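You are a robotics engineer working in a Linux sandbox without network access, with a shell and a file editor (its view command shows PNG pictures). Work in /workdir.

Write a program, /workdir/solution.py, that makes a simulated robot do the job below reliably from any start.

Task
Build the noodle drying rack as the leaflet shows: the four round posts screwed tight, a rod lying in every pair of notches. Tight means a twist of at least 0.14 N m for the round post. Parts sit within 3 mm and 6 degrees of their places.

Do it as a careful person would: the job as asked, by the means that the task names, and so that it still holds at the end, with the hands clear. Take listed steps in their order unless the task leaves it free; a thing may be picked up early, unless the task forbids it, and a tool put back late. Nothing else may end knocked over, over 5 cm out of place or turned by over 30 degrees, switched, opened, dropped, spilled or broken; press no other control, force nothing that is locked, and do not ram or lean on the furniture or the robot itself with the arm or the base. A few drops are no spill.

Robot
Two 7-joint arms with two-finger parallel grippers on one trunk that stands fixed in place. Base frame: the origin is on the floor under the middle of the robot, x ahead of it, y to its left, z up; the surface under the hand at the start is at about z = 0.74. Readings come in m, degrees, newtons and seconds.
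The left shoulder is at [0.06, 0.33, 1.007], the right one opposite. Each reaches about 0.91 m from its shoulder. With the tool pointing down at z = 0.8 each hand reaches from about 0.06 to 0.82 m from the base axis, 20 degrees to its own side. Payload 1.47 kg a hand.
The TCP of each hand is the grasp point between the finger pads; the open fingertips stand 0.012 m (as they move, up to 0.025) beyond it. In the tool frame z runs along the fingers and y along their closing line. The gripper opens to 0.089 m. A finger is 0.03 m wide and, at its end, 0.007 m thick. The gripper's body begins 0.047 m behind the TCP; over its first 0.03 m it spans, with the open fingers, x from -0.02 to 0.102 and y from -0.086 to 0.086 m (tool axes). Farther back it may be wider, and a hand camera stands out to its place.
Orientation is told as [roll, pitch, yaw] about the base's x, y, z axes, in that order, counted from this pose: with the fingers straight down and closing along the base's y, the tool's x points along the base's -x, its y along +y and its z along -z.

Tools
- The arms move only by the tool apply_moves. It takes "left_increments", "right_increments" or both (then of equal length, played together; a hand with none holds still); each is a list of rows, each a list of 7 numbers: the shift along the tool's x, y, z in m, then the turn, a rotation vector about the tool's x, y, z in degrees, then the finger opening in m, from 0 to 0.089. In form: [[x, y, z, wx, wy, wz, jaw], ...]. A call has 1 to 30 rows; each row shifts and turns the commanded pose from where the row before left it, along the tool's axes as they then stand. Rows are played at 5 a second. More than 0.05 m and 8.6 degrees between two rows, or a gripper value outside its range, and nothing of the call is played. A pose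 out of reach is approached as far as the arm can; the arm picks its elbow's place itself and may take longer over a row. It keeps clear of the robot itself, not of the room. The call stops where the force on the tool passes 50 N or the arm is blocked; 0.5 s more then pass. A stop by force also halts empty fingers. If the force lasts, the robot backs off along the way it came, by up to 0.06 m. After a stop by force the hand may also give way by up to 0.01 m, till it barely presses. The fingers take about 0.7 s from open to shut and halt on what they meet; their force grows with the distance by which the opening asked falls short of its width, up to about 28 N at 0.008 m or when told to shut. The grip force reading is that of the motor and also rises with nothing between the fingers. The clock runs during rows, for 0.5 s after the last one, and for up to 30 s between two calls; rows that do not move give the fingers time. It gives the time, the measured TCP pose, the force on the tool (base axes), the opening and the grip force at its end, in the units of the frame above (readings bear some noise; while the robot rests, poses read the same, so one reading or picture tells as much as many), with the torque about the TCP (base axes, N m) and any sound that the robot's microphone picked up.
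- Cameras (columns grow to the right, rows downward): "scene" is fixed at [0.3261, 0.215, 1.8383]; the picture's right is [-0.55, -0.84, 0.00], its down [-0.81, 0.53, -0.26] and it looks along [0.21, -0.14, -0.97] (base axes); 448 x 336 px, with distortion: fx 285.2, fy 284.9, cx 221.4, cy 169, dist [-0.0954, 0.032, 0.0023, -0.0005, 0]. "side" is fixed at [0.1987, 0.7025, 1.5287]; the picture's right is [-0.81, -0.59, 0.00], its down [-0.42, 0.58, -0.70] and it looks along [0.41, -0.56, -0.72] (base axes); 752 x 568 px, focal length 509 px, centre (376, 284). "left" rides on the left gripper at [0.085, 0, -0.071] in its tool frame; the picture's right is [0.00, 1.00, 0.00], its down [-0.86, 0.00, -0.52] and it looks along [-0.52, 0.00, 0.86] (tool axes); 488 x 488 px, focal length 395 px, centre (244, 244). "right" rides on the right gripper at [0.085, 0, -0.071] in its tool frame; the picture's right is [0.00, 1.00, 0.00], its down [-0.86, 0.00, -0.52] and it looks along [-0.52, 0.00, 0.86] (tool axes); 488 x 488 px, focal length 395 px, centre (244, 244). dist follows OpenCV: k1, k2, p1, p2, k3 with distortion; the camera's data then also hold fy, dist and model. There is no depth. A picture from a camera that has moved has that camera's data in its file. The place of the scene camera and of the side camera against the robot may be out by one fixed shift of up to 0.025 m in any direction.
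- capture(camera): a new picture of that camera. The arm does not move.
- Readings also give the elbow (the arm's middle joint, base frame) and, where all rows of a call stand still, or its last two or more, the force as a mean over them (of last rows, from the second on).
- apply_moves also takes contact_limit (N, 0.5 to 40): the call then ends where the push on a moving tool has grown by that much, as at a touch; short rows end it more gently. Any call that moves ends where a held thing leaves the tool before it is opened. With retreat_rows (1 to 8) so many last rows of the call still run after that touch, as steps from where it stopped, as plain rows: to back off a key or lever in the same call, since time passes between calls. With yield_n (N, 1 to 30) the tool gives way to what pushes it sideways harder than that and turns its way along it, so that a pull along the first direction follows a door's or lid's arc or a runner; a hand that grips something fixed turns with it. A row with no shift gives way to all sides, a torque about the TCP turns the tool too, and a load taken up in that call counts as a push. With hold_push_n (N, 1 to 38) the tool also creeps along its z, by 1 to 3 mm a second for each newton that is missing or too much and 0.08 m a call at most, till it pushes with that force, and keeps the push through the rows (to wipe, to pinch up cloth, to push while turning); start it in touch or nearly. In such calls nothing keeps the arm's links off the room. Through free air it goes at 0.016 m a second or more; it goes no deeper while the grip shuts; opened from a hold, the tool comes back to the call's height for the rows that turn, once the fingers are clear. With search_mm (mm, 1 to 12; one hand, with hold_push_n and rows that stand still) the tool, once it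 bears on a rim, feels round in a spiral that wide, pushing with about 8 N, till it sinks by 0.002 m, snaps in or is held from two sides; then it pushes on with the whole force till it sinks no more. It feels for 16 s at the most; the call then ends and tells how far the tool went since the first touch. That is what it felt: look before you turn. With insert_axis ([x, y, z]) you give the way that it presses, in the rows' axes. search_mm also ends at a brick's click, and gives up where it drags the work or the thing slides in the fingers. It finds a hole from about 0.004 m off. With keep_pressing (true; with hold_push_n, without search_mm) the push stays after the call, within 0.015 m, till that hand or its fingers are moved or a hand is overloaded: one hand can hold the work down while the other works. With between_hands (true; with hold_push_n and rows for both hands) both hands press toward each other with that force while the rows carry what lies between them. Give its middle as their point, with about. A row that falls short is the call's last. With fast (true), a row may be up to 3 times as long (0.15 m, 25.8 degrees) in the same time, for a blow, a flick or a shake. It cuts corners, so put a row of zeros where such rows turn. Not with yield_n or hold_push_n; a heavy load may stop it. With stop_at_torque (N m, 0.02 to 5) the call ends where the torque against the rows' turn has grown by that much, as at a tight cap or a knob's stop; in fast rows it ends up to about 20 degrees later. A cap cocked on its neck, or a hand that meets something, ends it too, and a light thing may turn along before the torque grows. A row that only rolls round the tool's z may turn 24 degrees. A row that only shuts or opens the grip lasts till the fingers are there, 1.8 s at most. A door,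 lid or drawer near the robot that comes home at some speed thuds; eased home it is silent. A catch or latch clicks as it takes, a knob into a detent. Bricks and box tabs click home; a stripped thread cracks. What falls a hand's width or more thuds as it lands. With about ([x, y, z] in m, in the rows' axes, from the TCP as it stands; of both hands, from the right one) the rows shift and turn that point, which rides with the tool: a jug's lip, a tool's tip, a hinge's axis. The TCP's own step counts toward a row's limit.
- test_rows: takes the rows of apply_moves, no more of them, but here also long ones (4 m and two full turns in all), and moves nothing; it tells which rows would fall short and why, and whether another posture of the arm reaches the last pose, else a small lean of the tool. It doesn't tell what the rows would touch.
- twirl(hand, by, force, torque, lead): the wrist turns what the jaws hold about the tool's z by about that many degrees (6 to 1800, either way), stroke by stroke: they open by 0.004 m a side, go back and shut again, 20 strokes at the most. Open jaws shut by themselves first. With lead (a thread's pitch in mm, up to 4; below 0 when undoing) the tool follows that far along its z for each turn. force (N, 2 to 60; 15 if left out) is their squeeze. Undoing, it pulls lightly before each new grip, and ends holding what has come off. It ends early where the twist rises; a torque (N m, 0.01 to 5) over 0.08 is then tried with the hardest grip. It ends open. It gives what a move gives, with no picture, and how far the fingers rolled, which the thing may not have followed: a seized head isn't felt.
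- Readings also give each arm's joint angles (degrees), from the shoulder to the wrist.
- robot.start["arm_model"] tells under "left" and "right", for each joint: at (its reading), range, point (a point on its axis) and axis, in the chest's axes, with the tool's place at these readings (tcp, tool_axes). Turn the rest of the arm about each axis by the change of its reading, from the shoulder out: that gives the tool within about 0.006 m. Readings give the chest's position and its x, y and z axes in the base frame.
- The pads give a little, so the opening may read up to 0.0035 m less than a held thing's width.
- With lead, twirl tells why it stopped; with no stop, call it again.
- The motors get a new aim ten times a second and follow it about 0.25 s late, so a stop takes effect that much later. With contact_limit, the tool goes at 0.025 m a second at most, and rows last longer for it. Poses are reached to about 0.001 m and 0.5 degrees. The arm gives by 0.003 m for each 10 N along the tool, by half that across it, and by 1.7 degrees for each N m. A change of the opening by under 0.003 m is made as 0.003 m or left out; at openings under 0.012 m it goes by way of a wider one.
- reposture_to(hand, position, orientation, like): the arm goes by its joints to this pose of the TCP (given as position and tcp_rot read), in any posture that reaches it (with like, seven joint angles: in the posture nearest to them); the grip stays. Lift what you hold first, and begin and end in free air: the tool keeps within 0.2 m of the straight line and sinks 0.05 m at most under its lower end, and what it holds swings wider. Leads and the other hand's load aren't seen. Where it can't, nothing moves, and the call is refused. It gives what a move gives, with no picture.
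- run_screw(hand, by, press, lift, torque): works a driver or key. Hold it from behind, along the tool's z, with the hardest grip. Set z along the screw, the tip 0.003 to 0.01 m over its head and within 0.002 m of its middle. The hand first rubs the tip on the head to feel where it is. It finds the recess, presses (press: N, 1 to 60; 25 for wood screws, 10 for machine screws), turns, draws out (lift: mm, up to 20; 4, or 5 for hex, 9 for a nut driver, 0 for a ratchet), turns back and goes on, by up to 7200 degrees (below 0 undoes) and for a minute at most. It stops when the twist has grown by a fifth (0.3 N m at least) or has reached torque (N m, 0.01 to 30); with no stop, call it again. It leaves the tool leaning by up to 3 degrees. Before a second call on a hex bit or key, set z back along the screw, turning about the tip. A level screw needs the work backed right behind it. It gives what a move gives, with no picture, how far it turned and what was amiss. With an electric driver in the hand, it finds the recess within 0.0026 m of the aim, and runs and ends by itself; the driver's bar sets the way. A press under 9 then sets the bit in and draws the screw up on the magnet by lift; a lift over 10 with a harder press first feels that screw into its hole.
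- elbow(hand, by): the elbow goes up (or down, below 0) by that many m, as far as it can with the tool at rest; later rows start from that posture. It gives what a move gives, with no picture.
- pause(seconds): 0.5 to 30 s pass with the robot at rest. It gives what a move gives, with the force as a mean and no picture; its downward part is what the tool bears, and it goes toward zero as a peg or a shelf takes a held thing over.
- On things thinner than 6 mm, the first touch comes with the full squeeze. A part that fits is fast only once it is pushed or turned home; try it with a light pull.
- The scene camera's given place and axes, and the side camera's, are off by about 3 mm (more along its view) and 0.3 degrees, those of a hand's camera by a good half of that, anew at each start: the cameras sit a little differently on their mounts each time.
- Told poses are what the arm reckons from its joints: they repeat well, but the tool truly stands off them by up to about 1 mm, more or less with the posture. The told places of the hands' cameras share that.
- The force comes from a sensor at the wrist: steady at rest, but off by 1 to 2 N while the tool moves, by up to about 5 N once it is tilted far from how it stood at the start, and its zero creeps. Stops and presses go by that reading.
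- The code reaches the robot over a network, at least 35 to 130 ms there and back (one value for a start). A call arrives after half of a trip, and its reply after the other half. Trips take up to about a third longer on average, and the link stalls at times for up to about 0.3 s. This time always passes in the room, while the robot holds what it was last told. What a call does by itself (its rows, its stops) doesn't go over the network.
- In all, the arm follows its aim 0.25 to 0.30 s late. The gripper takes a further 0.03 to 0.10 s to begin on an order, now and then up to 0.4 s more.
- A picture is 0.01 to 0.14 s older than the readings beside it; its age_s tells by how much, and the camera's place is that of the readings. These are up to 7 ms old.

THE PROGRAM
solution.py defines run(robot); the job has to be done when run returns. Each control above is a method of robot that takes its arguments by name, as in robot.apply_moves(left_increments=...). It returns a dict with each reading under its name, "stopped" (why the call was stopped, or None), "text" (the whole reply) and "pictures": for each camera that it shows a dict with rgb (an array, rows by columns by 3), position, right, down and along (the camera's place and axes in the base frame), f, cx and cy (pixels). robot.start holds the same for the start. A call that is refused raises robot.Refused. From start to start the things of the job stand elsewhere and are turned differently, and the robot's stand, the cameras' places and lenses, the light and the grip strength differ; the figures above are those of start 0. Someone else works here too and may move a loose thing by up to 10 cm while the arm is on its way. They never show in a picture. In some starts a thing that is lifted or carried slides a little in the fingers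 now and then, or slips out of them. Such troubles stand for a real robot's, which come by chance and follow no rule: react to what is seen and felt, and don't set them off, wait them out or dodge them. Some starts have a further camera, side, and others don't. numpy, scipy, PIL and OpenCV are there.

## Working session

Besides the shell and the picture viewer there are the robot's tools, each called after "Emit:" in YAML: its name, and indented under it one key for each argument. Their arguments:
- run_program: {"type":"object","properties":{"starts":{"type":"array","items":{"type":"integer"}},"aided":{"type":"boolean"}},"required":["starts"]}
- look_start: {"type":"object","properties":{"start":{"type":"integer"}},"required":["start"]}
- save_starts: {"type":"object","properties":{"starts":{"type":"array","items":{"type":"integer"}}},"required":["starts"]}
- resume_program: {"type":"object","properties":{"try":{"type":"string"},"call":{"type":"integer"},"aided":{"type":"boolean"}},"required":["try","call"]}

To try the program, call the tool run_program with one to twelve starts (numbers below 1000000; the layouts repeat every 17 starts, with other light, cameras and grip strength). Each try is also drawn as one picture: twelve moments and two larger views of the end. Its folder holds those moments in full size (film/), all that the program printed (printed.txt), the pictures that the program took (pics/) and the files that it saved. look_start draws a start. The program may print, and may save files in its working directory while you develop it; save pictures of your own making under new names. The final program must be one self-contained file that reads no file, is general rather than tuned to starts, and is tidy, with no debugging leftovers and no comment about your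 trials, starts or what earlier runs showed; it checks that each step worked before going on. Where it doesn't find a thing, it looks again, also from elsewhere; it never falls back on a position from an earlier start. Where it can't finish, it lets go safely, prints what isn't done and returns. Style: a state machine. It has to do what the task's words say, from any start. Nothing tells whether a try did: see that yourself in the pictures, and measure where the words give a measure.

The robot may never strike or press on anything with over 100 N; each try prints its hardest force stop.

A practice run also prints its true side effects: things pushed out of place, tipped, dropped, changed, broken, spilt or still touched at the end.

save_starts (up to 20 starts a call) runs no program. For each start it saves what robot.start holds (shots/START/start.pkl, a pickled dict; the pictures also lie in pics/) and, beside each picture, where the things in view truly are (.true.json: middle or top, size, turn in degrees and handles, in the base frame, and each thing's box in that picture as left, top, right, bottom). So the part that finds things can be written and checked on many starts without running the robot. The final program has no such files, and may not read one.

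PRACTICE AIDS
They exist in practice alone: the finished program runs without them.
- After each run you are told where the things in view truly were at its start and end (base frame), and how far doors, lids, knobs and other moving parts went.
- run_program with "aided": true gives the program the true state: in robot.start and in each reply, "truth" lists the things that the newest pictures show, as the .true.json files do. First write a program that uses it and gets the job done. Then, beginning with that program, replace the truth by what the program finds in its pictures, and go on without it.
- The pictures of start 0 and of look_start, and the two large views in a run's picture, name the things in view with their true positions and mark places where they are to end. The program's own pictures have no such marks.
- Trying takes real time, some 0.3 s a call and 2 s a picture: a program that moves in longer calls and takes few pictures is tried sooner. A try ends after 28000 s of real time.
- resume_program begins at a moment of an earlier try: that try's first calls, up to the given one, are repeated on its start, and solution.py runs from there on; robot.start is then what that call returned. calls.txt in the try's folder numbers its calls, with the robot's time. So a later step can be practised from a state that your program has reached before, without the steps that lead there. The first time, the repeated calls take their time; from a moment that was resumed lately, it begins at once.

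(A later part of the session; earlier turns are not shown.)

View /workdir/runs/017_start102/film.png

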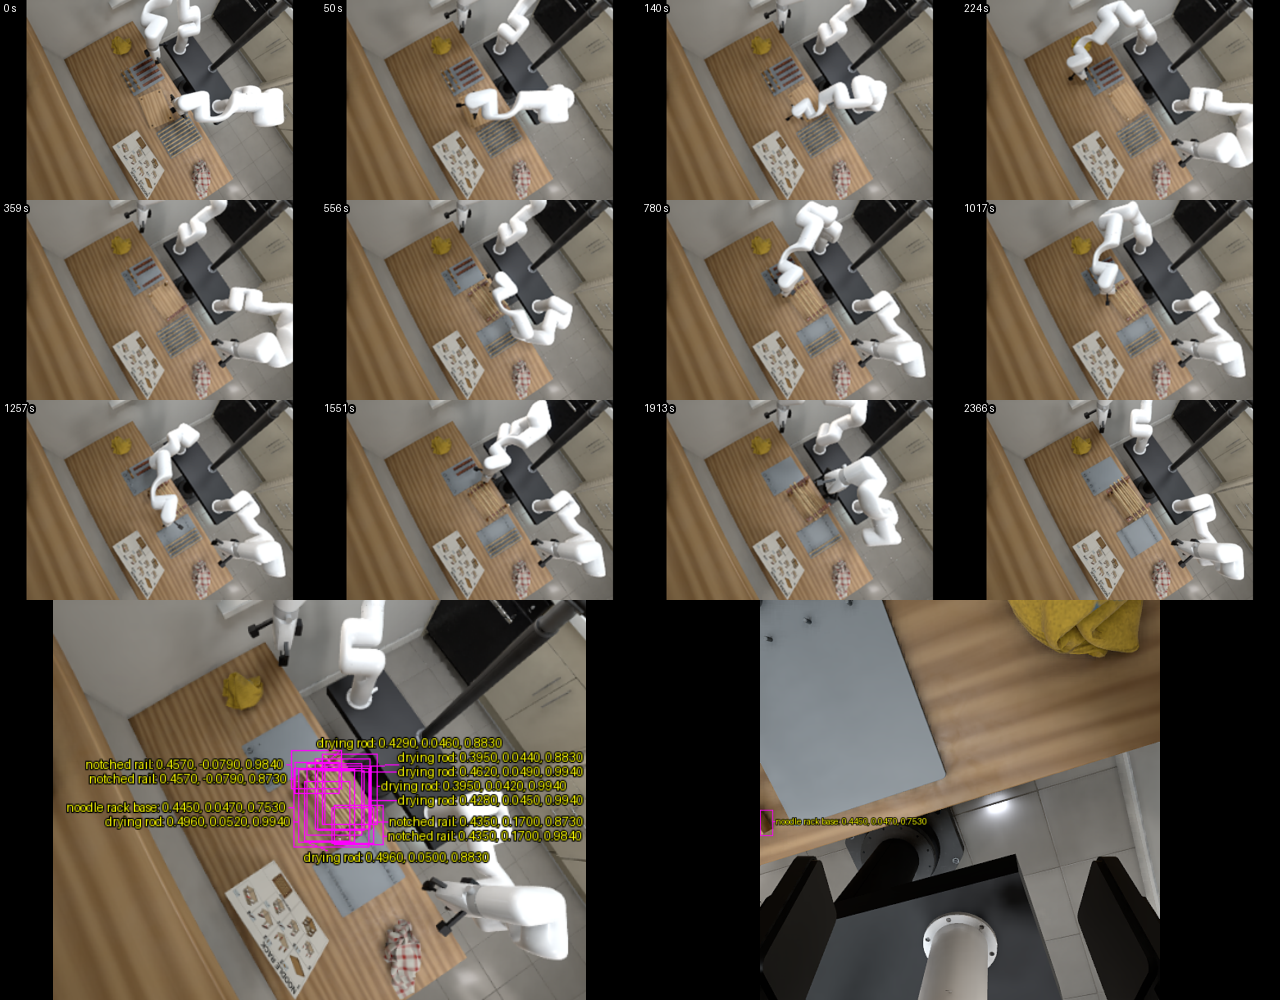

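```bash
cd /workdir; dev/lg 017_start102 290 392 190
```

```text
 290 555.7 l 27 p [0.3598 0.0066 0.9399] [0.1 -0.1 95.2] F [0.1 0.0 0.1] T [-0.01 0.01 -0.02] w 0.0112 
 291 555.7 fit base 10 views 1 score 0.71 203 at [0.396 0.0412 0.883 ] d [-0.7 -0.5 0.2] [0. 0. 0.2]
 291 555.7 fit rod 1 views 1 score 0.56 34 at [0.3598 0.0066 0.9259] d [ 0.3 0. -0. ] [0.1 0. 0. ]
 291 555.7 fit rod 1 views 1 score 0.57 34 at [0.3598 0.0066 0.9259] d [ 0.1 0.1 -2.4] [ 2. 0.2 -0.1]
 291 555.7 SEAT left step 4 rod at [0.0 0.051 0.117]
 292 560.1 l 18 p [0.3948 0.0414 0.9119] [-0.1 -0.1 95.5] F [0.0 -0.4 -0.2] T [0.05 -0.01 -0.01] w 0.0112 cl8.0 
 293 563.0 l 11 p [0.3951 0.0404 0.8972] [-0.1 0.0 95.5] F [0.1 0.0 -0.1] T [-0.07 0.0 0.0] w 0.0112 cl8.0 TOUCH 11
 294 564.5 l 3 p [0.3947 0.0406 0.8972] [0.3 -0.3 95.5] F [-0.2 0.1 -0.1] T [-0.02 -0.03 -0.01] w 0.0213 
 295 565.9 l 4 p [0.3947 0.0412 0.9271] [0.3 -0.3 95.5] F [0.1 0.0 -0.1] T [-0.01 0.01 -0.01] w 0.0213 
 296 567.4 l 4 p [0.3946 0.0409 0.9724] [0.2 -0.2 95.4] F [-0.6 -0.1 -0.2] T [0.01 -0.08 -0.01] w 0.0213 
 296 567.4 CHECK left step 4 rod at [0.0 0.051 0.117]
 297 567.4 fit rod 1 views 1 score 0.64 153 at [0.396 0.0412 0.883 ] d [0.3 0.2 0.2] [0.1 0. 0.3]
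 297 567.4 CHOOSE left step 4 rod at [0.0 0.051 0.117]
 297 567.4 INSPECT left step 4 rod at [0.0 0.051 0.117]
 298 570.6 l 12 p [0.3153 0.0001 1.1037] [0.0 27.9 155.0] F [1.0 0.3 0.4] T [-0.04 0.13 -0.07] w 0.0887 
 300 572.1 l 4 p [0.3125 0.123 1.1031] [0.0 28.0 161.4] F [0.7 0.0 0.4] T [0.0 0.11 -0.03] w 0.0887 
 302 573.6 l 4 p [0.4408 0.12 1.103] [-0.1 28.0 166.1] F [-0.1 -0.1 0.7] T [0.0 0.03 -0.02] w 0.0887 
 304 576.0 l 4 p [0.4416 -0.0031 1.1037] [-0.1 28.2 160.5] F [0.6 0.4 0.6] T [-0.05 0.12 -0.04] w 0.0887 
 305 576.0 fit base 11 views 4 score 0.60 6597 at [0.4466 0.0459 0.753 ] d [ 0.2 -0. -0.2] [ 0. 0. -0.]
 305 576.0 fit rod 1 views 4 score 0.62 766 at [0.3962 0.0411 0.883 ] d [0.4 0.7 0.5] [0.1 0. 0.2]
 305 576.0 fit rod 1 views 4 score 0.62 766 at [0.3965 0.0418 0.8835] d [0. 0. 0.] [0. 0. 0.]
 305 576.0 fit rod 1 views 4 score 0.62 766 at [0.3965 0.0418 0.8835] d [-0. -0. 0.] [0. 0. 0.]
 305 576.0 fit rod 1 views 4 score 0.62 766 at [0.3965 0.0418 0.8835] d [0. 0. 0.] [0. 0. 0.]
 305 576.0 fit rod 1 views 4 score 0.57 750 at [0.43 0.0443 0.883 ] d [-0.3 0.1 0.2] [-0.2 -0. -0.1]
 305 576.0 fit rod 1 views 4 score 0.57 750 at [0.4298 0.0444 0.8832] d [0. 0. 0.] [0. 0. 0.]
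 305 576.0 fit rod 1 views 4 score 0.57 750 at [0.4298 0.0444 0.8833] d [-0. 0. -0.] [-0. -0. 0.]
 305 576.0 fit rod 1 views 4 score 0.57 749 at [0.4298 0.0444 0.8833] d [-0. 0. -0.] [-0. -0. 0.]
 305 576.0 fit rod 1 views 4 score 0.59 678 at [0.4639 0.0474 0.883 ] d [-0.4 -0.2 -1.1] [-0.4 -0. 0. ]
 305 576.0 fit rod 1 views 4 score 0.59 678 at [0.4635 0.0472 0.8819] d [-0. 0. -0.1] [0. 0. 0.]
 305 576.0 fit rod 1 views 4 score 0.59 678 at [0.4635 0.0472 0.8818] d [ 0. 0. -0.] [-0.1 -0. -0. ]
 305 576.0 fit rod 1 views 4 score 0.59 678 at [0.4635 0.0473 0.8818] d [ 0. 0. -0.] [-0. -0. -0.]
 305 576.0 fit rod 1 views 4 score 0.62 663 at [0.4977 0.0506 0.883 ] d [ 0.6 0.8 -0.9] [0.3 0. 0. ]
 305 576.0 fit rod 1 views 4 score 0.62 663 at [0.4983 0.0514 0.8821] d [ 0. 0. -0.1] [0. 0. 0.]
 305 576.0 fit rod 1 views 4 score 0.62 663 at [0.4983 0.0514 0.8821] d [-0. -0. -0.] [0. 0. 0.]
 305 576.0 fit rod 1 views 4 score 0.62 663 at [0.4983 0.0514 0.8821] d [ 0. -0. -0.] [0. 0. 0.]
 305 576.0 CHOOSE left step 4 rod at [0.0 0.051 0.117]
 306 582.5 l 14 p [0.362 0.4701 1.1106] [5.3 13.8 -159.7] F [0.2 0.2 0.0] T [-0.04 0.02 -0.02] w 0.0887 
 307 582.5 APPROACH right step 5 round post at [-0.125 -0.085 0.111]
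 307 582.5 plan right [ 0.5915 -0.1904 0.812 ] cost 2.9 lean [ 0.1061 -0.3171] [-0.1767 -0.0779] grip [0.0003 0. 0.093 ] detour False
 308 586.4 r 12 p [0.5913 -0.1915 0.9127] [0.3 0.0 -161.8] F [-0.5 0.3 0.3] T [-0.06 -0.06 0.0] w 0.0369 
 309 586.4 fit round post 1 views 1 score 0.89 89 at [ 0.5915 -0.1904 0.812 ] d [ 0.8 0.6 -0. ] [ 0. 0.1 -0. ]
 309 586.4 GRASP right step 5 round post at [-0.125 -0.085 0.111]
 310 591.8 r 19 p [0.5921 -0.1888 0.8423] [0.3 -0.1 -161.3] F [-0.6 0.4 0.1] T [-0.07 -0.08 0.01] w 0.0369 cl4.0 
 311 591.8 fit round post 1 views 1 score 0.90 86 at [ 0.5923 -0.1898 0.812 ] d [-0.3 0.5 -0.1] [-0.1 0. -0. ]
 312 592.9 r 1 p [0.5922 -0.1889 0.8423] [0.3 -0.1 -161.3] F [-0.8 0.5 0.0] T [-0.13 -0.13 0.01] w 0.0217 
 313 594.1 r 3 p [0.5915 -0.1888 0.8771] [0.3 -0.1 -161.3] F [-0.7 0.4 -0.7] T [-0.07 -0.09 0.0] w 0.0217 
 313 594.1 CARRY right step 5 round post at [-0.125 -0.085 0.111]
 314 596.5 r 9 p [0.5595 -0.1071 1.0166] [0.1 -0.3 -155.9] F [-0.5 0.3 -0.7] T [-0.06 -0.07 -0.01] w 0.0217 
 315 596.5 fit base 11 views 1 score 0.57 465 at [ 0.5429 -0.0708 0.877 ] d [-0.6 0.5 0.1] [ 0. 0. -0.1]
 315 596.5 fit round post 1 views 1 score 0.82 56 at [ 0.5594 -0.1072 1.0026] d [-0.4 0.4 0.4] [-0.3 -0.3 -0. ]
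 315 596.5 fit round post 1 views 1 score 0.82 56 at [ 0.5594 -0.1072 1.0026] d [-0.2 0.5 0.7] [-0.3 -0.2 -0. ]
 315 596.5 SEAT right step 5 round post at [-0.125 -0.085 0.111]
 316 600.6 r 16 p [0.543 -0.0699 0.988] [-0.4 -0.5 -156.0] F [-0.8 0.7 0.1] T [-0.11 -0.1 0.01] w 0.0217 cl8.0 
 317 603.4 r 10 p [0.5439 -0.0699 0.9749] [-0.3 -0.4 -156.0] F [-0.5 0.1 0.6] T [-0.06 -0.12 0.0] w 0.0217 cl8.0 TOUCH 10
 318 604.8 r 3 p [0.5431 -0.0706 0.975] [-0.6 0.0 -156.0] F [-0.7 0.3 -0.1] T [-0.04 -0.09 0.01] w 0.0372 
 319 606.2 r 4 p [0.5434 -0.0704 1.0049] [-0.3 -0.3 -156.0] F [-0.8 0.2 -0.1] T [-0.04 -0.12 0.0] w 0.0372 
 320 607.6 r 4 p [0.5436 -0.0701 1.0497] [-0.3 -0.3 -156.0] F [-0.7 0.4 -0.4] T [-0.07 -0.09 0.0] w 0.0372 
 320 607.6 CHECK right step 5 round post at [-0.125 -0.085 0.111]
 321 607.6 fit round post 1 views 1 score 0.77 89 at [ 0.5429 -0.0708 0.9442] d [-0.5 1. 0.3] [-0.1 -0.2 -0. ]
 321 607.6 CHOOSE right step 5 round post at [-0.125 -0.085 0.111]
 321 607.6 TIGHTEN right step 5 round post at [-0.125 -0.085 0.111]
 322 608.7 r 1 p [0.5432 -0.071 1.0448] [0.1 -0.1 -152.3] F [-0.7 0.0 0.0] T [-0.01 -0.1 0.01] w 0.0372 
 323 608.7 fit round post 1 views 1 score 0.82 89 at [ 0.5429 -0.0708 0.9442] d [-0.7 0.9 0.3] [-0.1 -0.2 0. ]
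 324 613.4 r 20 p [0.5422 -0.0701 0.9709] [0.1 -0.1 -151.8] F [-1.0 0.5 0.1] T [-0.08 -0.14 0.01] w 0.0372 cl4.0 
 325 616.6 r 13 p [0.5424 -0.0701 0.9722] [0.2 0.2 -55.7] F [-0.8 0.4 0.0] T [-0.07 -0.12 0.0] w 0.0372 
 326 622.2 r 1 p [0.5424 -0.0701 0.9722] [0.2 0.2 -55.8] F [-0.7 0.0 -0.1] T [-0.01 -0.09 0.01] w 0.022 
 327 627.7 r 24 p [0.5423 -0.0704 0.972] [-0.1 -0.3 112.1] F [-0.7 0.6 -0.1] T [-0.1 -0.08 0.02] w 0.0213 st 
 328 628.7 r 1 p [0.5423 -0.0704 0.972] [-0.1 -0.3 112.2] F [-1.1 0.6 -0.2] T [-0.1 -0.16 0.01] w 0.0369 
 329 634.3 r 25 p [0.542 -0.0697 0.9725] [-0.1 0.0 -55.9] F [-0.8 0.6 -0.2] T [-0.09 -0.11 0.01] w 0.0369 
 330 635.3 r 1 p [0.542 -0.0697 0.9725] [0.0 0.0 -55.9] F [-0.8 0.5 -0.1] T [-0.07 -0.11 0.01] w 0.022 
 331 640.7 r 24 p [0.5421 -0.07 0.9717] [0.0 0.0 112.5] F [-0.9 0.3 -0.1] T [-0.05 -0.14 0.02] w 0.0213 st 
 332 641.7 r 1 p [0.5421 -0.0701 0.9718] [0.0 0.0 112.5] F [-0.8 -0.1 -0.1] T [0.01 -0.11 0.01] w 0.0369 
 333 647.4 r 25 p [0.542 -0.069 0.9719] [0.1 -0.2 -55.6] F [-0.9 0.3 0.2] T [-0.04 -0.13 0.02] w 0.0369 
 334 653.0 r 1 p [0.5421 -0.0691 0.9719] [0.1 -0.2 -55.7] F [-1.0 0.0 0.2] T [-0.02 -0.14 0.02] w 0.022 
 335 658.4 r 24 p [0.5423 -0.0701 0.9716] [0.0 -0.1 112.2] F [-1.1 0.3 0.0] T [-0.05 -0.14 0.01] w 0.0213 st 
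 336 659.4 r 1 p [0.5423 -0.0701 0.9716] [0.0 -0.1 112.2] F [-1.0 0.5 0.1] T [-0.08 -0.14 0.01] w 0.0369 
 337 665.0 r 25 p [0.5426 -0.0705 0.9717] [-0.2 -0.2 -56.0] F [-1.0 0.3 -0.2] T [-0.04 -0.13 0.01] w 0.0369 
 338 666.0 r 1 p [0.5425 -0.0705 0.9717] [-0.1 -0.2 -56.1] F [-0.9 0.3 0.1] T [-0.05 -0.12 0.01] w 0.022 
 339 671.8 r 24 p [0.5423 -0.0701 0.9714] [0.0 -0.1 112.3] F [-0.7 0.1 -0.2] T [-0.05 -0.12 0.02] w 0.0213 st 
 340 672.8 r 1 p [0.5423 -0.0701 0.9715] [0.0 -0.1 112.3] F [-0.8 0.2 -0.5] T [-0.03 -0.12 0.02] w 0.0369 
 341 678.5 r 25 p [0.5427 -0.0698 0.9721] [0.0 0.1 -55.7] F [-1.1 0.3 -0.1] T [-0.04 -0.16 0.02] w 0.0369 
 342 684.1 r 1 p [0.5426 -0.0698 0.9721] [0.0 0.1 -55.7] F [-1.4 0.5 0.3] T [-0.08 -0.19 0.02] w 0.022 
 343 689.5 r 24 p [0.542 -0.0699 0.9719] [0.0 0.1 112.1] F [-1.2 0.4 -0.3] T [-0.05 -0.19 0.02] w 0.0213 st 
 344 690.5 r 1 p [0.542 -0.0699 0.9719] [-0.1 0.1 112.1] F [-1.1 0.5 0.0] T [-0.06 -0.16 0.01] w 0.0369 
 345 696.2 r 25 p [0.5421 -0.0696 0.9716] [-0.1 -0.1 -55.6] F [-1.1 0.3 -0.1] T [-0.05 -0.18 0.01] w 0.0369 
 346 701.8 r 1 p [0.5421 -0.0698 0.9715] [-0.1 -0.1 -55.6] F [-1.4 0.2 0.1] T [-0.05 -0.19 0.01] w 0.022 
 347 707.2 r 24 p [0.5425 -0.0698 0.9714] [0.2 0.0 112.0] F [-1.5 0.2 -0.3] T [-0.06 -0.19 0.02] w 0.0213 st 
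 348 708.2 r 1 p [0.5425 -0.0698 0.9715] [0.2 0.0 112.0] F [-1.1 0.3 -0.3] T [-0.05 -0.16 0.01] w 0.0369 
 349 713.9 r 25 p [0.5425 -0.0694 0.972] [0.1 0.0 -55.7] F [-1.2 0.0 -0.4] T [0.0 -0.18 0.02] w 0.0369 
 350 719.5 r 1 p [0.5424 -0.0701 0.9721] [0.0 0.0 -55.7] F [-1.5 0.1 0.1] T [-0.04 -0.19 0.02] w 0.022 
 351 725.0 r 24 p [0.5418 -0.0698 0.9716] [-0.2 0.0 112.3] F [-1.2 0.2 -0.2] T [-0.02 -0.17 0.01] w 0.022 st 
 352 726.0 r 1 p [0.5418 -0.0698 0.9716] [-0.2 0.0 112.3] F [-1.3 0.4 -0.5] T [-0.06 -0.19 0.01] w 0.0372 
 353 731.6 r 25 p [0.5425 -0.0704 0.9721] [0.3 0.0 -55.8] F [-1.2 0.4 -0.6] T [-0.05 -0.17 0.01] w 0.0372 
 354 737.2 r 1 p [0.5424 -0.0702 0.9722] [0.3 0.0 -55.9] F [-1.5 0.4 -0.3] T [-0.06 -0.2 0.02] w 0.022 
 355 743.0 r 24 p [0.5417 -0.0699 0.972] [-0.1 0.0 112.4] F [-1.4 0.3 -0.5] T [-0.06 -0.17 0.02] w 0.0217 st 
 356 744.0 r 1 p [0.5417 -0.0699 0.972] [-0.1 0.0 112.4] F [-1.2 0.3 -0.3] T [-0.04 -0.17 0.02] w 0.0372 
 357 749.6 r 25 p [0.5422 -0.0691 0.9726] [0.0 -0.1 -55.8] F [-1.5 0.5 -0.5] T [-0.05 -0.23 0.02] w 0.0372 
 358 755.2 r 1 p [0.5421 -0.0693 0.9725] [0.0 -0.1 -55.8] F [-2.1 0.0 -0.6] T [-0.01 -0.21 0.03] w 0.022 
 359 761.4 r 24 p [0.5425 -0.0703 0.9718] [0.1 0.0 112.2] F [-1.4 0.2 -0.3] T [-0.03 -0.13 0.01] w 0.0217 st 
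 360 762.4 r 1 p [0.5425 -0.0703 0.9719] [0.1 0.0 112.2] F [-0.9 0.3 0.0] T [-0.04 -0.13 0.01] w 0.0372 
 361 768.0 r 25 p [0.5419 -0.0698 0.9718] [0.1 0.0 -55.9] F [-1.2 0.4 -0.4] T [-0.06 -0.17 0.01] w 0.0372 
 362 773.7 r 1 p [0.5421 -0.0699 0.9718] [0.1 0.0 -55.9] F [-0.7 0.3 -0.5] T [-0.06 -0.2 0.03] w 0.022 
 363 779.9 r 24 p [0.5424 -0.0698 0.9718] [0.1 -0.2 112.2] F [-1.3 0.6 -0.4] T [-0.06 -0.2 0.0] w 0.0217 st 
 364 780.9 r 1 p [0.5424 -0.0698 0.9718] [0.1 -0.2 112.3] F [-1.2 0.6 -0.4] T [-0.08 -0.16 0.01] w 0.0372 
 365 786.6 r 25 p [0.5427 -0.0695 0.9721] [-0.2 0.1 -55.7] F [-1.3 0.8 -0.5] T [-0.08 -0.21 0.01] w 0.0372 
 366 787.6 r 1 p [0.5425 -0.0696 0.9718] [-0.2 0.1 -55.6] F [-1.7 0.2 -0.2] T [-0.06 -0.19 0.02] w 0.022 
 367 793.0 r 24 p [0.5421 -0.0702 0.9719] [-0.1 -0.2 112.0] F [-1.6 -0.3 -0.2] T [0.06 -0.15 0.01] w 0.0217 st 
 368 794.1 r 1 p [0.5422 -0.0702 0.9719] [-0.1 -0.2 112.1] F [-1.3 -0.2 -0.3] T [0.03 -0.18 0.01] w 0.0372 
 369 800.0 r 25 p [0.5423 -0.0697 0.9717] [-0.1 -0.3 -55.8] F [-0.9 0.3 -0.1] T [-0.03 -0.13 0.01] w 0.0372 
 370 805.6 r 1 p [0.5419 -0.0694 0.9716] [-0.1 -0.3 -55.8] F [-1.4 0.2 0.2] T [-0.04 -0.13 0.03] w 0.022 
 371 811.0 r 24 p [0.5421 -0.0699 0.9716] [0.0 -0.3 112.0] F [-1.4 0.0 0.0] T [-0.02 -0.15 0.0] w 0.0217 st 
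 372 812.0 r 1 p [0.5421 -0.0699 0.9717] [0.0 -0.3 112.1] F [-1.2 0.1 0.0] T [-0.01 -0.16 0.02] w 0.0372 
 373 817.6 r 25 p [0.5424 -0.0699 0.9717] [-0.3 0.0 -55.7] F [-1.2 0.3 -0.3] T [-0.05 -0.16 0.02] w 0.0372 
 374 823.2 r 1 p [0.5427 -0.0703 0.9718] [-0.3 0.0 -55.7] F [-0.7 0.1 -0.1] T [-0.03 -0.13 0.03] w 0.022 
 375 828.6 r 24 p [0.5425 -0.0705 0.9717] [0.1 0.0 112.3] F [-1.6 -0.4 -0.2] T [-0.04 -0.1 0.03] w 0.0217 st 
 376 829.6 r 1 p [0.5429 -0.0701 0.9718] [0.1 0.0 112.2] F [-0.9 0.3 -0.6] T [-0.05 -0.13 0.02] w 0.0372 
 377 831.0 r 4 p [0.5423 -0.0702 1.0018] [0.1 0.0 112.2] F [-1.1 -0.1 -0.5] T [0.01 -0.15 0.02] w 0.0372 
 378 832.4 r 4 p [0.5419 -0.0697 1.0464] [0.1 0.0 112.2] F [-1.4 0.3 -0.6] T [-0.04 -0.2 0.02] w 0.0372 
 378 832.4 PRINT step 5 round post at [-0.125 -0.085 0.111]: it does not get tight
 378 832.4 INSPECT right step 5 round post at [-0.125 -0.085 0.111]
 379 836.2 r 16 p [0.3137 -0.0346 1.2143] [0.3 28.1 -156.3] F [-1.3 0.2 -0.9] T [0.01 -0.2 -0.03] w 0.0883 
 381 837.9 r 4 p [0.3167 0.0901 1.2141] [-0.1 28.1 -152.2] F [-0.9 0.1 -0.4] T [0.0 -0.15 -0.03] w 0.0883 
 383 839.6 r 4 p [0.4428 0.0939 1.2141] [-0.3 28.1 -156.9] F [-1.1 0.2 -0.5] T [0.0 -0.18 -0.02] w 0.0883 
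 385 841.1 r 4 p [0.4407 -0.0315 1.2142] [-0.4 27.9 -161.8] F [-1.3 -0.4 -0.8] T [0.07 -0.21 0.01] w 0.0883 
 386 841.1 fit base 12 views 4 score 0.64 8413 at [0.4468 0.0458 0.753 ] d [ 1.1 0.3 -0.6] [ 0. 0. -0.1]
 386 841.1 fit round post 1 views 4 score 0.78 289 at [ 0.5439 -0.0707 0.9442] d [-1. 1.2 -2.5] [-0.3 -0.3 0. ]
 386 841.1 fit rod 1 views 4 score 0.68 890 at [0.3976 0.0422 0.8835] d [ 0.2 -2. -0. ] [-0.3 -0. -0. ]
 386 841.1 fit rod 1 views 4 score 0.68 890 at [0.3978 0.0402 0.8835] d [ 0. -0. 0.] [0. 0. 0.]
 386 841.1 fit rod 1 views 4 score 0.68 899 at [0.4309 0.0447 0.8833] d [ 0.7 -2.3 0.8] [-0.3 -0. 0.1]
 386 841.1 fit rod 1 views 4 score 0.68 899 at [0.4315 0.0424 0.8841] d [ 0. -0. 0.] [0. 0. 0.]
 386 841.1 fit rod 1 views 4 score 0.68 902 at [0.4646 0.0475 0.8818] d [ 0.6 -3.7 1.8] [ 0.1 0. -0. ]
 386 841.1 fit rod 1 views 4 score 0.68 901 at [0.4653 0.0438 0.8836] d [-0. -0.1 0.1] [0. 0. 0.]
 386 841.1 PRINT step 4 rod at [0.0 -0.017 0.117]: out of place
 386 841.1 fit rod 1 views 4 score 0.62 914 at [0.4995 0.0516 0.8821] d [-0.3 -3.4 1. ] [-0.3 -0. -0.3]
 386 841.1 fit rod 1 views 4 score 0.62 914 at [0.4991 0.0482 0.883 ] d [-0. -0. 0.1] [0. 0. 0.]
 386 841.1 fit rod 1 views 4 score 0.62 914 at [0.4991 0.0482 0.883 ] d [-0. -0. 0.1] [-0. -0. -0.]
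 386 841.1 fit rod 1 views 4 score 0.62 914 at [0.4991 0.0482 0.883 ] d [-0. -0. 0.1] [-0. -0. -0.]
 386 841.1 CHOOSE right step 5 round post at [-0.125 -0.085 0.111]
 387 841.1 APPROACH right step 4 rod at [0.0 -0.017 0.117]
 387 841.1 plan right [0.4653 0.0438 0.8836] cost 0.7 lean [-0. 0.] [-0.0329 0.3609] grip [0. 0. 0.014] detour False
 388 844.1 r 3 p [0.3794 0.0293 1.2147] [0.2 28.1 -156.6] F [-1.0 0.3 -0.4] T [-0.01 -0.16 -0.04] w 0.0883 
 389 844.1 fit base 11 views 1 score 0.68 1963 at [0.4479 0.0461 0.753 ] d [-0.2 0.5 -0.6] [0. 0. 0.1]
 390 845.8 r 4 p [0.407 0.0281 1.1114] [0.1 27.9 -158.1] F [-1.0 0.3 -0.4] T [-0.01 -0.16 -0.03] w 0.0883 
 391 845.8 fit rod 1 views 1 score 0.70 236 at [0.4653 0.0438 0.8836] d [-0.7 -0.1 -0.1] [0. 0. 0.]
 392 849.3 r 14 p [0.4647 0.0436 0.968] [0.0 -0.2 -84.7] F [-0.9 0.3 -0.2] T [-0.04 -0.14 0.02] w 0.0217 
```

```bash
cd /workdir; dev/lg 017_start102 392 470 175 | grep -v "d \[-\?0\. \+-\?0\. \+-\?0\.\]"
```

```text
 392 849.3 r 14 p [0.4647 0.0436 0.968] [0.0 -0.2 -84.7] F [-0.9 0.3 -0.2] T [-0.04 -0.14 0.02] w 0.0217 
 393 849.3 fit rod 1 views 1 score 0.80 150 at [0.4646 0.0437 0.8835] d [-1.2 0.4 -0.3] [-0.1 -0. 0.1]
 393 849.3 GRASP right step 4 rod at [0.0 -0.017 0.117]
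 394 853.9 r 19 p [0.4634 0.0433 0.897] [0.0 -0.2 -84.8] F [-1.2 0.4 -0.3] T [-0.05 -0.17 0.02] w 0.0213 cl4.0 
 395 853.9 fit rod 1 views 1 score 0.88 80 at [0.4634 0.0436 0.8832] d [-0.5 -0. -0. ] [0. 0. 0.]
 396 855.0 r 1 p [0.4634 0.0432 0.8971] [0.0 -0.2 -84.8] F [-1.2 0.5 -0.3] T [-0.08 -0.17 0.02] w 0.0116 
 397 856.2 r 3 p [0.4634 0.0435 0.9325] [0.1 -0.2 -84.8] F [-0.9 0.7 -1.1] T [-0.09 -0.13 0.01] w 0.0112 
 397 856.2 CARRY right step 4 rod at [0.0 -0.017 0.117]
 398 857.4 r 3 p [0.5029 0.0814 0.9407] [0.2 0.2 -84.8] F [-0.8 0.1 -0.5] T [-0.01 -0.12 0.01] w 0.0112 
 399 857.4 fit base 11 views 1 score 0.76 242 at [0.4648 0.0482 0.883 ] d [-1.7 1.3 -0.2] [0. 0. 0.3]
 399 857.4 fit rod 1 views 1 score 0.65 34 at [0.5029 0.0815 0.9267] d [-0. -0. -0.5] [-0.6 -0.1 -0. ]
 399 857.4 fit rod 1 views 1 score 0.67 34 at [0.5029 0.0815 0.9267] d [ 0.1 -0. -0.7] [-1. -0.1 0.1]
 399 857.4 SEAT right step 4 rod at [0.0 -0.017 0.117]
 400 862.2 r 19 p [0.4639 0.0477 0.9117] [0.1 0.9 -84.8] F [-0.8 0.2 -0.6] T [-0.02 -0.12 0.02] w 0.0112 cl8.0 
 401 865.2 r 11 p [0.4636 0.0475 0.8967] [0.1 0.7 -84.8] F [-1.7 0.0 0.2] T [-0.15 -0.2 0.04] w 0.0112 cl8.0 TOUCH 11
 402 866.6 r 3 p [0.4636 0.0475 0.8967] [0.1 0.7 -84.8] F [-1.2 0.4 -0.2] T [-0.06 -0.19 0.01] w 0.0213 
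 403 868.0 r 4 p [0.4636 0.0471 0.9267] [0.1 0.7 -84.8] F [-0.7 0.4 -0.8] T [-0.04 -0.1 0.0] w 0.0213 
 404 869.4 r 4 p [0.4639 0.0465 0.9717] [0.1 0.8 -84.8] F [-1.1 0.3 -0.4] T [-0.04 -0.16 0.01] w 0.0213 
 404 869.4 CHECK right step 4 rod at [0.0 -0.017 0.117]
 405 869.4 fit rod 1 views 1 score 0.81 148 at [0.4648 0.0482 0.883 ] d [-1. -0.5 0. ] [-0.2 -0. -0.1]
 405 869.4 CHOOSE right step 4 rod at [0.0 -0.017 0.117]
 405 869.4 INSPECT right step 4 rod at [0.0 -0.017 0.117]
 406 873.0 r 14 p [0.3171 -0.0356 1.2147] [-0.3 27.8 -156.5] F [-0.4 0.0 -0.4] T [0.01 -0.1 -0.02] w 0.0887 
 408 874.5 r 4 p [0.3173 0.0908 1.2159] [-0.1 27.8 -152.1] F [-1.0 0.0 -0.5] T [0.03 -0.18 -0.03] w 0.0887 
 410 876.1 r 4 p [0.443 0.0946 1.214] [0.1 28.2 -156.5] F [-1.0 0.3 -0.9] T [0.0 -0.2 -0.04] w 0.0887 
 412 877.8 r 4 p [0.4415 -0.0309 1.2149] [-0.2 28.2 -161.6] F [-1.4 0.0 -0.5] T [0.0 -0.2 -0.03] w 0.0887 
 413 877.8 fit base 12 views 4 score 0.68 8404 at [0.4477 0.0466 0.753 ] d [ 0. -0.5 -0.8] [ 0. 0. -0.1]
 413 877.8 fit round post 1 views 4 score 0.80 288 at [ 0.5438 -0.0707 0.9442] d [-0.7 0.3 -2.9] [ 0. -0.2 -0. ]
 413 877.8 fit rod 1 views 4 score 0.68 891 at [0.3977 0.0401 0.8835] d [-0.1 -0.1 -0.9] [ 0.2 0. -0. ]
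 413 877.8 fit rod 1 views 4 score 0.68 900 at [0.4314 0.0423 0.8842] d [ 0. -0.1 -0.9] [ 0.1 0. -0. ]
 413 877.8 fit rod 1 views 4 score 0.68 900 at [0.4315 0.0422 0.8833] d [-0. 0. -0.1] [0. 0. 0.]
 413 877.8 fit rod 1 views 4 score 0.70 892 at [0.4649 0.0476 0.883 ] d [ 0.8 0.4 -0.2] [-0.1 -0. -0.1]
 413 877.8 fit rod 1 views 4 score 0.70 891 at [0.4657 0.048 0.8828] d [ 0. 0. -0.] [0. 0. 0.]
 413 877.8 fit rod 1 views 4 score 0.62 910 at [0.499 0.0482 0.883 ] d [ 0.1 -0.1 -0.7] [0. 0. 0.]
 413 877.8 fit rod 1 views 4 score 0.62 910 at [0.4991 0.0481 0.8824] d [ 0. 0. -0.] [0. 0. 0.]
 413 877.8 fit rod 1 views 4 score 0.62 910 at [0.4991 0.0481 0.8824] d [ 0. 0. -0.1] [0. 0. 0.]
 413 877.8 fit rod 1 views 4 score 0.62 910 at [0.4991 0.0481 0.8824] d [ 0. -0. -0.1] [0. 0. 0.]
 413 877.8 PRINT step 4 rod at [0.0 -0.051 0.117]: out of place
 413 877.8 CHOOSE right step 4 rod at [0.0 -0.017 0.117]
 414 877.8 APPROACH right step 4 rod at [0.0 -0.051 0.117]
 414 877.8 plan right [0.4991 0.0481 0.8824] cost 0.7 lean [-0. 0.] [-0.0001 0.0098] grip [0. 0. 0.014] detour False
 415 880.7 r 3 p [0.3792 0.0295 1.2147] [-0.1 28.1 -156.9] F [-0.9 0.3 -0.5] T [0.0 -0.16 -0.03] w 0.0887 
 416 880.7 fit base 11 views 1 score 0.69 1961 at [0.4477 0.0461 0.753 ] d [-0. 0. -0.2] [0. 0. 0.]
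 417 882.3 r 4 p [0.4397 0.0335 1.1099] [0.2 28.0 -159.1] F [-1.0 0.5 -0.6] T [-0.04 -0.18 -0.04] w 0.0887 
 418 882.3 fit rod 1 views 1 score 0.62 230 at [0.4991 0.0481 0.8824] d [-0.5 -0.1 0.3] [0. 0. 0.]
 419 885.9 r 14 p [0.4993 0.0481 0.9663] [0.1 0.1 -84.9] F [-0.9 0.6 -0.4] T [-0.07 -0.15 0.01] w 0.0207 
 420 885.9 fit rod 1 views 1 score 0.82 145 at [0.4986 0.048 0.8826] d [-1.5 0.1 0.1] [-0.1 -0. 0.1]
 420 885.9 GRASP right step 4 rod at [0.0 -0.051 0.117]
 421 890.4 r 19 p [0.4974 0.0479 0.8965] [-0.2 -0.4 -85.0] F [-1.1 0.6 -0.4] T [-0.08 -0.17 0.02] w 0.0207 cl4.0 
 422 890.4 fit rod 1 views 1 score 0.88 80 at [0.4971 0.0478 0.8827] d [-0.2 -0. 0.1] [0. 0. 0.]
 423 892.0 r 1 p [0.4974 0.0479 0.8964] [-0.2 -0.3 -85.0] F [-1.1 0.7 -0.7] T [-0.11 -0.14 0.04] w 0.0112 
 424 893.2 r 3 p [0.4966 0.0479 0.932] [-0.2 -0.3 -85.0] F [-1.2 0.1 -0.7] T [0.0 -0.18 0.01] w 0.0112 
 424 893.2 CARRY right step 4 rod at [0.0 -0.051 0.117]
 425 896.6 r 14 p [0.5366 0.0832 0.9413] [-0.2 -0.6 -84.9] F [-0.4 -0.3 1.1] T [-0.23 -0.15 0.11] w 0.0116 
 426 896.6 fit base 11 views 1 score 0.72 134 at [0.4987 0.0508 0.883 ] d [-2.8 -0.1 -0.4] [0. 0. 0.]
 426 896.6 fit rod 1 views 1 score 0.47 36 at [0.5366 0.083 0.9273] d [ 0.4 0. -0.7] [-0.6 -0.1 -0.2]
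 426 896.6 fit rod 1 views 1 score 0.82 34 at [0.5366 0.083 0.9273] d [ 0.5 -0.2 -0.8] [-6.5 -0.6 -0.3]
 426 896.6 SEAT right step 4 rod at [0.0 -0.051 0.117]
 427 898.4 r 19 p [0.5307 0.0761 0.9408] [0.1 1.4 -83.7] F [0.6 0.3 -0.3] T [-0.01 -0.09 0.16] w 0.0116 cl8.0 TOUCH 5
 427 898.4 PRINT step 4 rod at [0.0 -0.051 0.117]: it does not go in
 428 899.6 r 3 p [0.529 0.0768 0.9759] [0.2 1.3 -83.9] F [-0.9 0.5 -1.0] T [-0.06 -0.13 0.01] w 0.0116 
 428 899.6 CARRY right step 4 rod at [0.0 -0.051 0.117]
 429 901.2 r 5 p [0.4566 0.0759 0.9419] [0.0 6.4 -84.8] F [0.4 0.8 1.1] T [0.13 -0.24 -0.2] w 0.0116 
 430 901.2 fit base 11 views 1 score 0.37 441 at [0.4987 0.0508 0.883 ] d [-1. -1.6 -0.4] [ 0. 0. -0.6]
 430 901.2 fit rod 1 views 1 score 0.53 35 at [0.4565 0.0775 0.928 ] d [-0.8 -0.1 -0.1] [-0.2 -0. 0.6]
 430 901.2 fit rod 1 views 1 score 0.61 36 at [0.4565 0.0775 0.928 ] d [-0.4 -0.6 -6.1] [-4.1 -0.4 0.4]
 430 901.2 SEAT right step 4 rod at [0.0 -0.051 0.117]
 431 905.9 r 19 p [0.4986 0.0499 0.9125] [-0.3 6.6 -85.5] F [-1.7 0.0 0.6] T [0.17 -0.13 0.08] w 0.0116 cl8.0 
 432 908.9 r 11 p [0.4989 0.0489 0.897] [0.0 6.6 -85.1] F [-0.3 0.7 0.7] T [-0.07 -0.13 0.17] w 0.0116 cl8.0 TOUCH 11
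 433 910.3 r 3 p [0.4982 0.0492 0.8971] [-0.3 6.2 -85.8] F [-1.0 0.4 -0.5] T [-0.04 -0.14 0.0] w 0.0213 
 434 911.7 r 4 p [0.4986 0.0454 0.9267] [-0.2 6.2 -85.8] F [-1.1 0.2 -0.7] T [-0.01 -0.16 -0.01] w 0.0213 
 435 913.1 r 4 p [0.4986 0.046 0.9723] [-0.2 6.2 -85.7] F [-1.5 0.5 -0.6] T [-0.05 -0.22 -0.01] w 0.0213 
 435 913.1 CHECK right step 4 rod at [0.0 -0.051 0.117]
 436 913.1 fit rod 1 views 1 score 0.78 148 at [0.4987 0.0508 0.883 ] d [-1.2 -0.4 0.2] [-0.1 -0. -0.2]
 436 913.1 CHOOSE right step 4 rod at [0.0 -0.051 0.117]
 436 913.1 INSPECT right step 4 rod at [0.0 -0.051 0.117]
 437 916.6 r 14 p [0.3148 -0.0347 1.2139] [-0.3 28.1 -156.7] F [-1.1 -0.1 -0.8] T [0.05 -0.19 -0.02] w 0.0883 
 439 918.4 r 4 p [0.317 0.09 1.2149] [0.3 27.9 -152.0] F [-0.9 0.2 -0.8] T [0.01 -0.18 -0.04] w 0.0883 
 441 920.7 r 4 p [0.4427 0.0956 1.2143] [0.1 27.8 -156.7] F [-0.8 0.3 -0.5] T [-0.01 -0.15 -0.04] w 0.0883 
 443 923.2 r 4 p [0.443 -0.0303 1.2144] [0.3 28.1 -161.7] F [-1.2 0.1 -0.1] T [0.01 -0.16 -0.02] w 0.0883 
 444 923.2 fit base 12 views 4 score 0.63 8388 at [0.4477 0.0461 0.753 ] d [-0.2 -1.3 -0.4] [ 0. 0. -0.2]
 444 923.2 fit round post 1 views 4 score 0.78 291 at [ 0.5433 -0.0722 0.9442] d [-1. 1.4 -2.6] [-0.1 -0.3 0. ]
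 444 923.2 fit rod 1 views 4 score 0.69 896 at [0.3974 0.0389 0.8826] d [-0.1 -3. 0.9] [-0.1 -0. -0.1]
 444 923.2 fit rod 1 views 4 score 0.69 896 at [0.3973 0.0359 0.8834] d [ 0. -0.1 0. ] [ 0. -0. 0.]
 444 923.2 PRINT step 4 rod at [0.0 0.051 0.117]: out of place
 444 923.2 fit rod 1 views 4 score 0.68 894 at [0.4313 0.041 0.8832] d [ 0. -1.6 0.5] [-0.1 -0. 0.1]
 444 923.2 PRINT step 4 rod at [0.0 0.017 0.117]: out of place
 444 923.2 fit rod 1 views 4 score 0.70 902 at [0.4655 0.0467 0.8828] d [ 0.1 -2.4 0.8] [-0.3 -0. 0. ]
 444 923.2 fit rod 1 views 4 score 0.70 902 at [0.4656 0.0443 0.8836] d [ 0. -0. 0.] [0. 0. 0.]
 444 923.2 fit rod 1 views 4 score 0.60 924 at [0.4985 0.0494 0.883 ] d [ 0.6 0.9 -0. ] [-0. -0. -0.1]
 444 923.2 fit rod 1 views 4 score 0.60 925 at [0.4992 0.0503 0.883 ] d [ 0. 0. -0.] [-0. -0. -0.]
 444 923.2 fit rod 1 views 4 score 0.60 925 at [0.4992 0.0503 0.883 ] d [ 0. 0. -0.] [-0. -0. -0.]
 444 923.2 CHOOSE right step 4 rod at [0.0 -0.051 0.117]
 445 923.2 APPROACH right step 4 rod at [0.0 0.017 0.117]
 445 923.2 plan right [0.4313 0.0394 0.8838] cost 0.6 lean [-0. 0.] [-0.0377 0.4416] grip [0. 0. 0.014] detour False
 446 926.2 r 3 p [0.3794 0.0284 1.2143] [0.2 28.1 -156.7] F [-0.7 0.1 -0.3] T [0.02 -0.11 -0.02] w 0.0883 
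 447 926.2 fit base 10 views 1 score 0.69 1723 at [0.4476 0.0448 0.753 ] d [ 0.1 0. -0.8] [0. 0. 0.]
 448 927.6 r 3 p [0.373 0.0227 1.1106] [0.1 28.1 -156.7] F [-1.1 0.2 -0.1] T [0.0 -0.15 -0.03] w 0.0883 
 449 927.6 fit rod 1 views 1 score 0.65 233 at [0.4313 0.0394 0.8838] d [-0.6 0.1 -0.3] [ 0.1 0. -0. ]
 450 931.2 r 14 p [0.4306 0.0399 0.9676] [-0.3 0.1 -84.9] F [-0.6 0.5 -0.3] T [-0.06 -0.1 0.01] w 0.0213 
 451 931.2 fit rod 1 views 1 score 0.75 147 at [0.4307 0.0395 0.8835] d [-1. 1.4 -0.2] [0. 0. 0.2]
 451 931.2 GRASP right step 4 rod at [0.0 0.017 0.117]
 452 935.8 r 19 p [0.4298 0.0398 0.8974] [-0.2 0.2 -84.8] F [-0.7 0.5 -0.2] T [-0.06 -0.11 0.02] w 0.0213 cl4.0 
 453 935.8 fit rod 1 views 1 score 0.87 80 at [0.4298 0.0394 0.8833] d [-0.8 -0.1 -0.2] [-0. -0. -0.1]
 454 936.9 r 1 p [0.4299 0.0396 0.8973] [-0.2 0.2 -84.8] F [-0.7 0.3 0.5] T [0.09 -0.09 0.02] w 0.0116 
 455 938.1 r 3 p [0.4295 0.0401 0.9333] [-0.1 0.2 -84.8] F [-0.7 0.2 -0.4] T [-0.02 -0.1 0.01] w 0.0116 
 455 938.1 CARRY right step 4 rod at [0.0 0.017 0.117]
 456 940.2 r 3 p [0.4687 0.0773 0.9417] [0.0 0.6 -84.8] F [-0.8 0.4 -0.5] T [-0.04 -0.12 0.01] w 0.0112 
 457 940.2 fit base 10 views 1 score 0.63 266 at [0.4309 0.0434 0.883 ] d [-1.9 -0.5 -0.1] [ 0. 0. -0.1]
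 457 940.2 fit rod 1 views 1 score 0.65 38 at [0.4687 0.0774 0.9277] d [ 0.3 0. -0.8] [-0.9 -0.1 0.2]
 457 940.2 fit rod 1 views 1 score 0.71 36 at [0.4687 0.0774 0.9277] d [ 0.2 -0. -1.8] [-1.3 -0.1 0.1]
 457 940.2 SEAT right step 4 rod at [0.0 0.017 0.117]
 458 944.8 r 19 p [0.4296 0.0423 0.9132] [-0.4 1.6 -85.4] F [-1.0 0.3 -0.3] T [-0.03 -0.14 0.01] w 0.0112 cl8.0 
 459 947.8 r 11 p [0.4296 0.0433 0.8971] [0.0 1.2 -84.9] F [-0.7 0.5 0.0] T [-0.12 -0.13 0.02] w 0.0116 cl8.0 TOUCH 11
 460 949.2 r 3 p [0.4295 0.0433 0.8971] [0.1 1.1 -84.9] F [-0.6 0.3 -0.3] T [-0.04 -0.1 0.01] w 0.0213 
 461 950.6 r 4 p [0.4295 0.0422 0.927] [0.1 1.2 -84.9] F [-0.6 0.7 -0.1] T [-0.09 -0.09 0.01] w 0.0213 
 462 952.0 r 4 p [0.4294 0.0421 0.9726] [-0.1 1.5 -84.9] F [-0.9 0.7 0.1] T [-0.09 -0.14 0.01] w 0.0213 
 462 952.0 CHECK right step 4 rod at [0.0 0.017 0.117]
 463 952.0 fit rod 1 views 1 score 0.77 146 at [0.4309 0.0434 0.883 ] d [-1. -0.3 -0. ] [-0.1 -0. -0. ]
 463 952.0 CHOOSE right step 4 rod at [0.0 0.017 0.117]
 464 952.0 APPROACH right step 4 rod at [0.0 0.051 0.117]
 464 952.0 plan right [0.3973 0.0359 0.8834] cost 0.6 lean [-0. 0.] [-0.0099 0.1092] grip [0. 0. 0.014] detour False
 465 955.8 r 14 p [0.3801 0.0277 1.2145] [-0.4 27.9 -157.0] F [-0.6 0.5 0.0] T [-0.05 -0.08 -0.04] w 0.0887 
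 466 955.8 fit base 11 views 1 score 0.67 1961 at [0.4477 0.0449 0.753 ] d [ 0.2 -0.4 -0.6] [ 0. 0. -0.]
 467 957.4 r 4 p [0.3391 0.0179 1.11] [0.3 28.1 -155.5] F [-0.7 0.3 -0.4] T [-0.02 -0.11 -0.03] w 0.0887 
 468 957.4 fit rod 1 views 1 score 0.67 236 at [0.3973 0.0359 0.8834] d [-0.2 0.1 -0. ] [0. 0. 0.]
 469 961.0 r 14 p [0.3977 0.0364 0.9678] [-0.1 0.0 -84.9] F [-0.5 0.5 0.0] T [-0.06 -0.07 0.02] w 0.0207 
 470 961.0 fit rod 1 views 1 score 0.72 146 at [0.3972 0.0361 0.8834] d [-1.5 0.8 -0.1] [-0.1 -0. -0. ]
 470 961.0 GRASP right step 4 rod at [0.0 0.051 0.117]
```

```bash
cd /workdir; for s in 016_start0 017_start102 017_start103 017_start107 017_start111; do echo == $s; awk '/TIGHTEN/{if(n)print n" strokes"; n=0; printf "%s %s ", $1, $4} /stop_at_torque/{n++; printf "%s ", $4} /twist 0/{printf "tw%s ", $NF} END{print n" strokes"}' runs/$s/log.txt; done
```

```text
== 016_start0
475 right 24 24 24 24 24 24 24 24 tw0.210 8 strokes
== 017_start102
321 right 24 24 24 24 24 24 24 24 24 24 24 24 24 13 strokes
490 right 24 tw0.184 1 strokes
537 right 16 16 16 16 16 16 16 16 16 16 16 16 16 16 tw0.203 14 strokes
624 right 24 24 24 24 24 24 24 24 24 24 tw0.162 10 strokes
707 right 24 24 24 24 24 24 24 24 24 24 24 tw0.167 11 strokes
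== 017_start103
279 right 16 16 16 16 16 16 16 16 16 16 16 16 tw0.220 12 strokes
358 right 8 8 8 8 8 8 8 8 8 8 8 8 8 8 8 8 8 8 8 8 8 8 8 8 tw0.209 24 strokes
483 right 24 24 24 24 24 24 24 24 tw0.210 8 strokes
544 right 24 24 24 24 24 24 24 24 tw0.212 8 strokes
== 017_start107
258 right 24 24 24 24 24 24 24 24 tw0.221 8 strokes
326 right 14 14 14 14 14 14 14 14 14 14 14 14 14 14 tw0.207 14 strokes
413 right 24 24 24 24 24 24 24 24 tw0.229 8 strokes
483 right 24 24 24 24 24 24 24 24 tw0.166 8 strokes
== 017_start111
283 right 14 14 14 14 14 14 14 14 14 14 14 14 14 tw0.207 13 strokes
371 right 10 10 10 10 10 10 10 10 10 10 10 10 10 10 10 10 10 10 10 tw0.235 19 strokes
562 right 24 24 24 24 24 24 24 24 tw0.230 8 strokes
625 right 24 24 24 24 24 24 24 24 tw0.240 8 strokes
```

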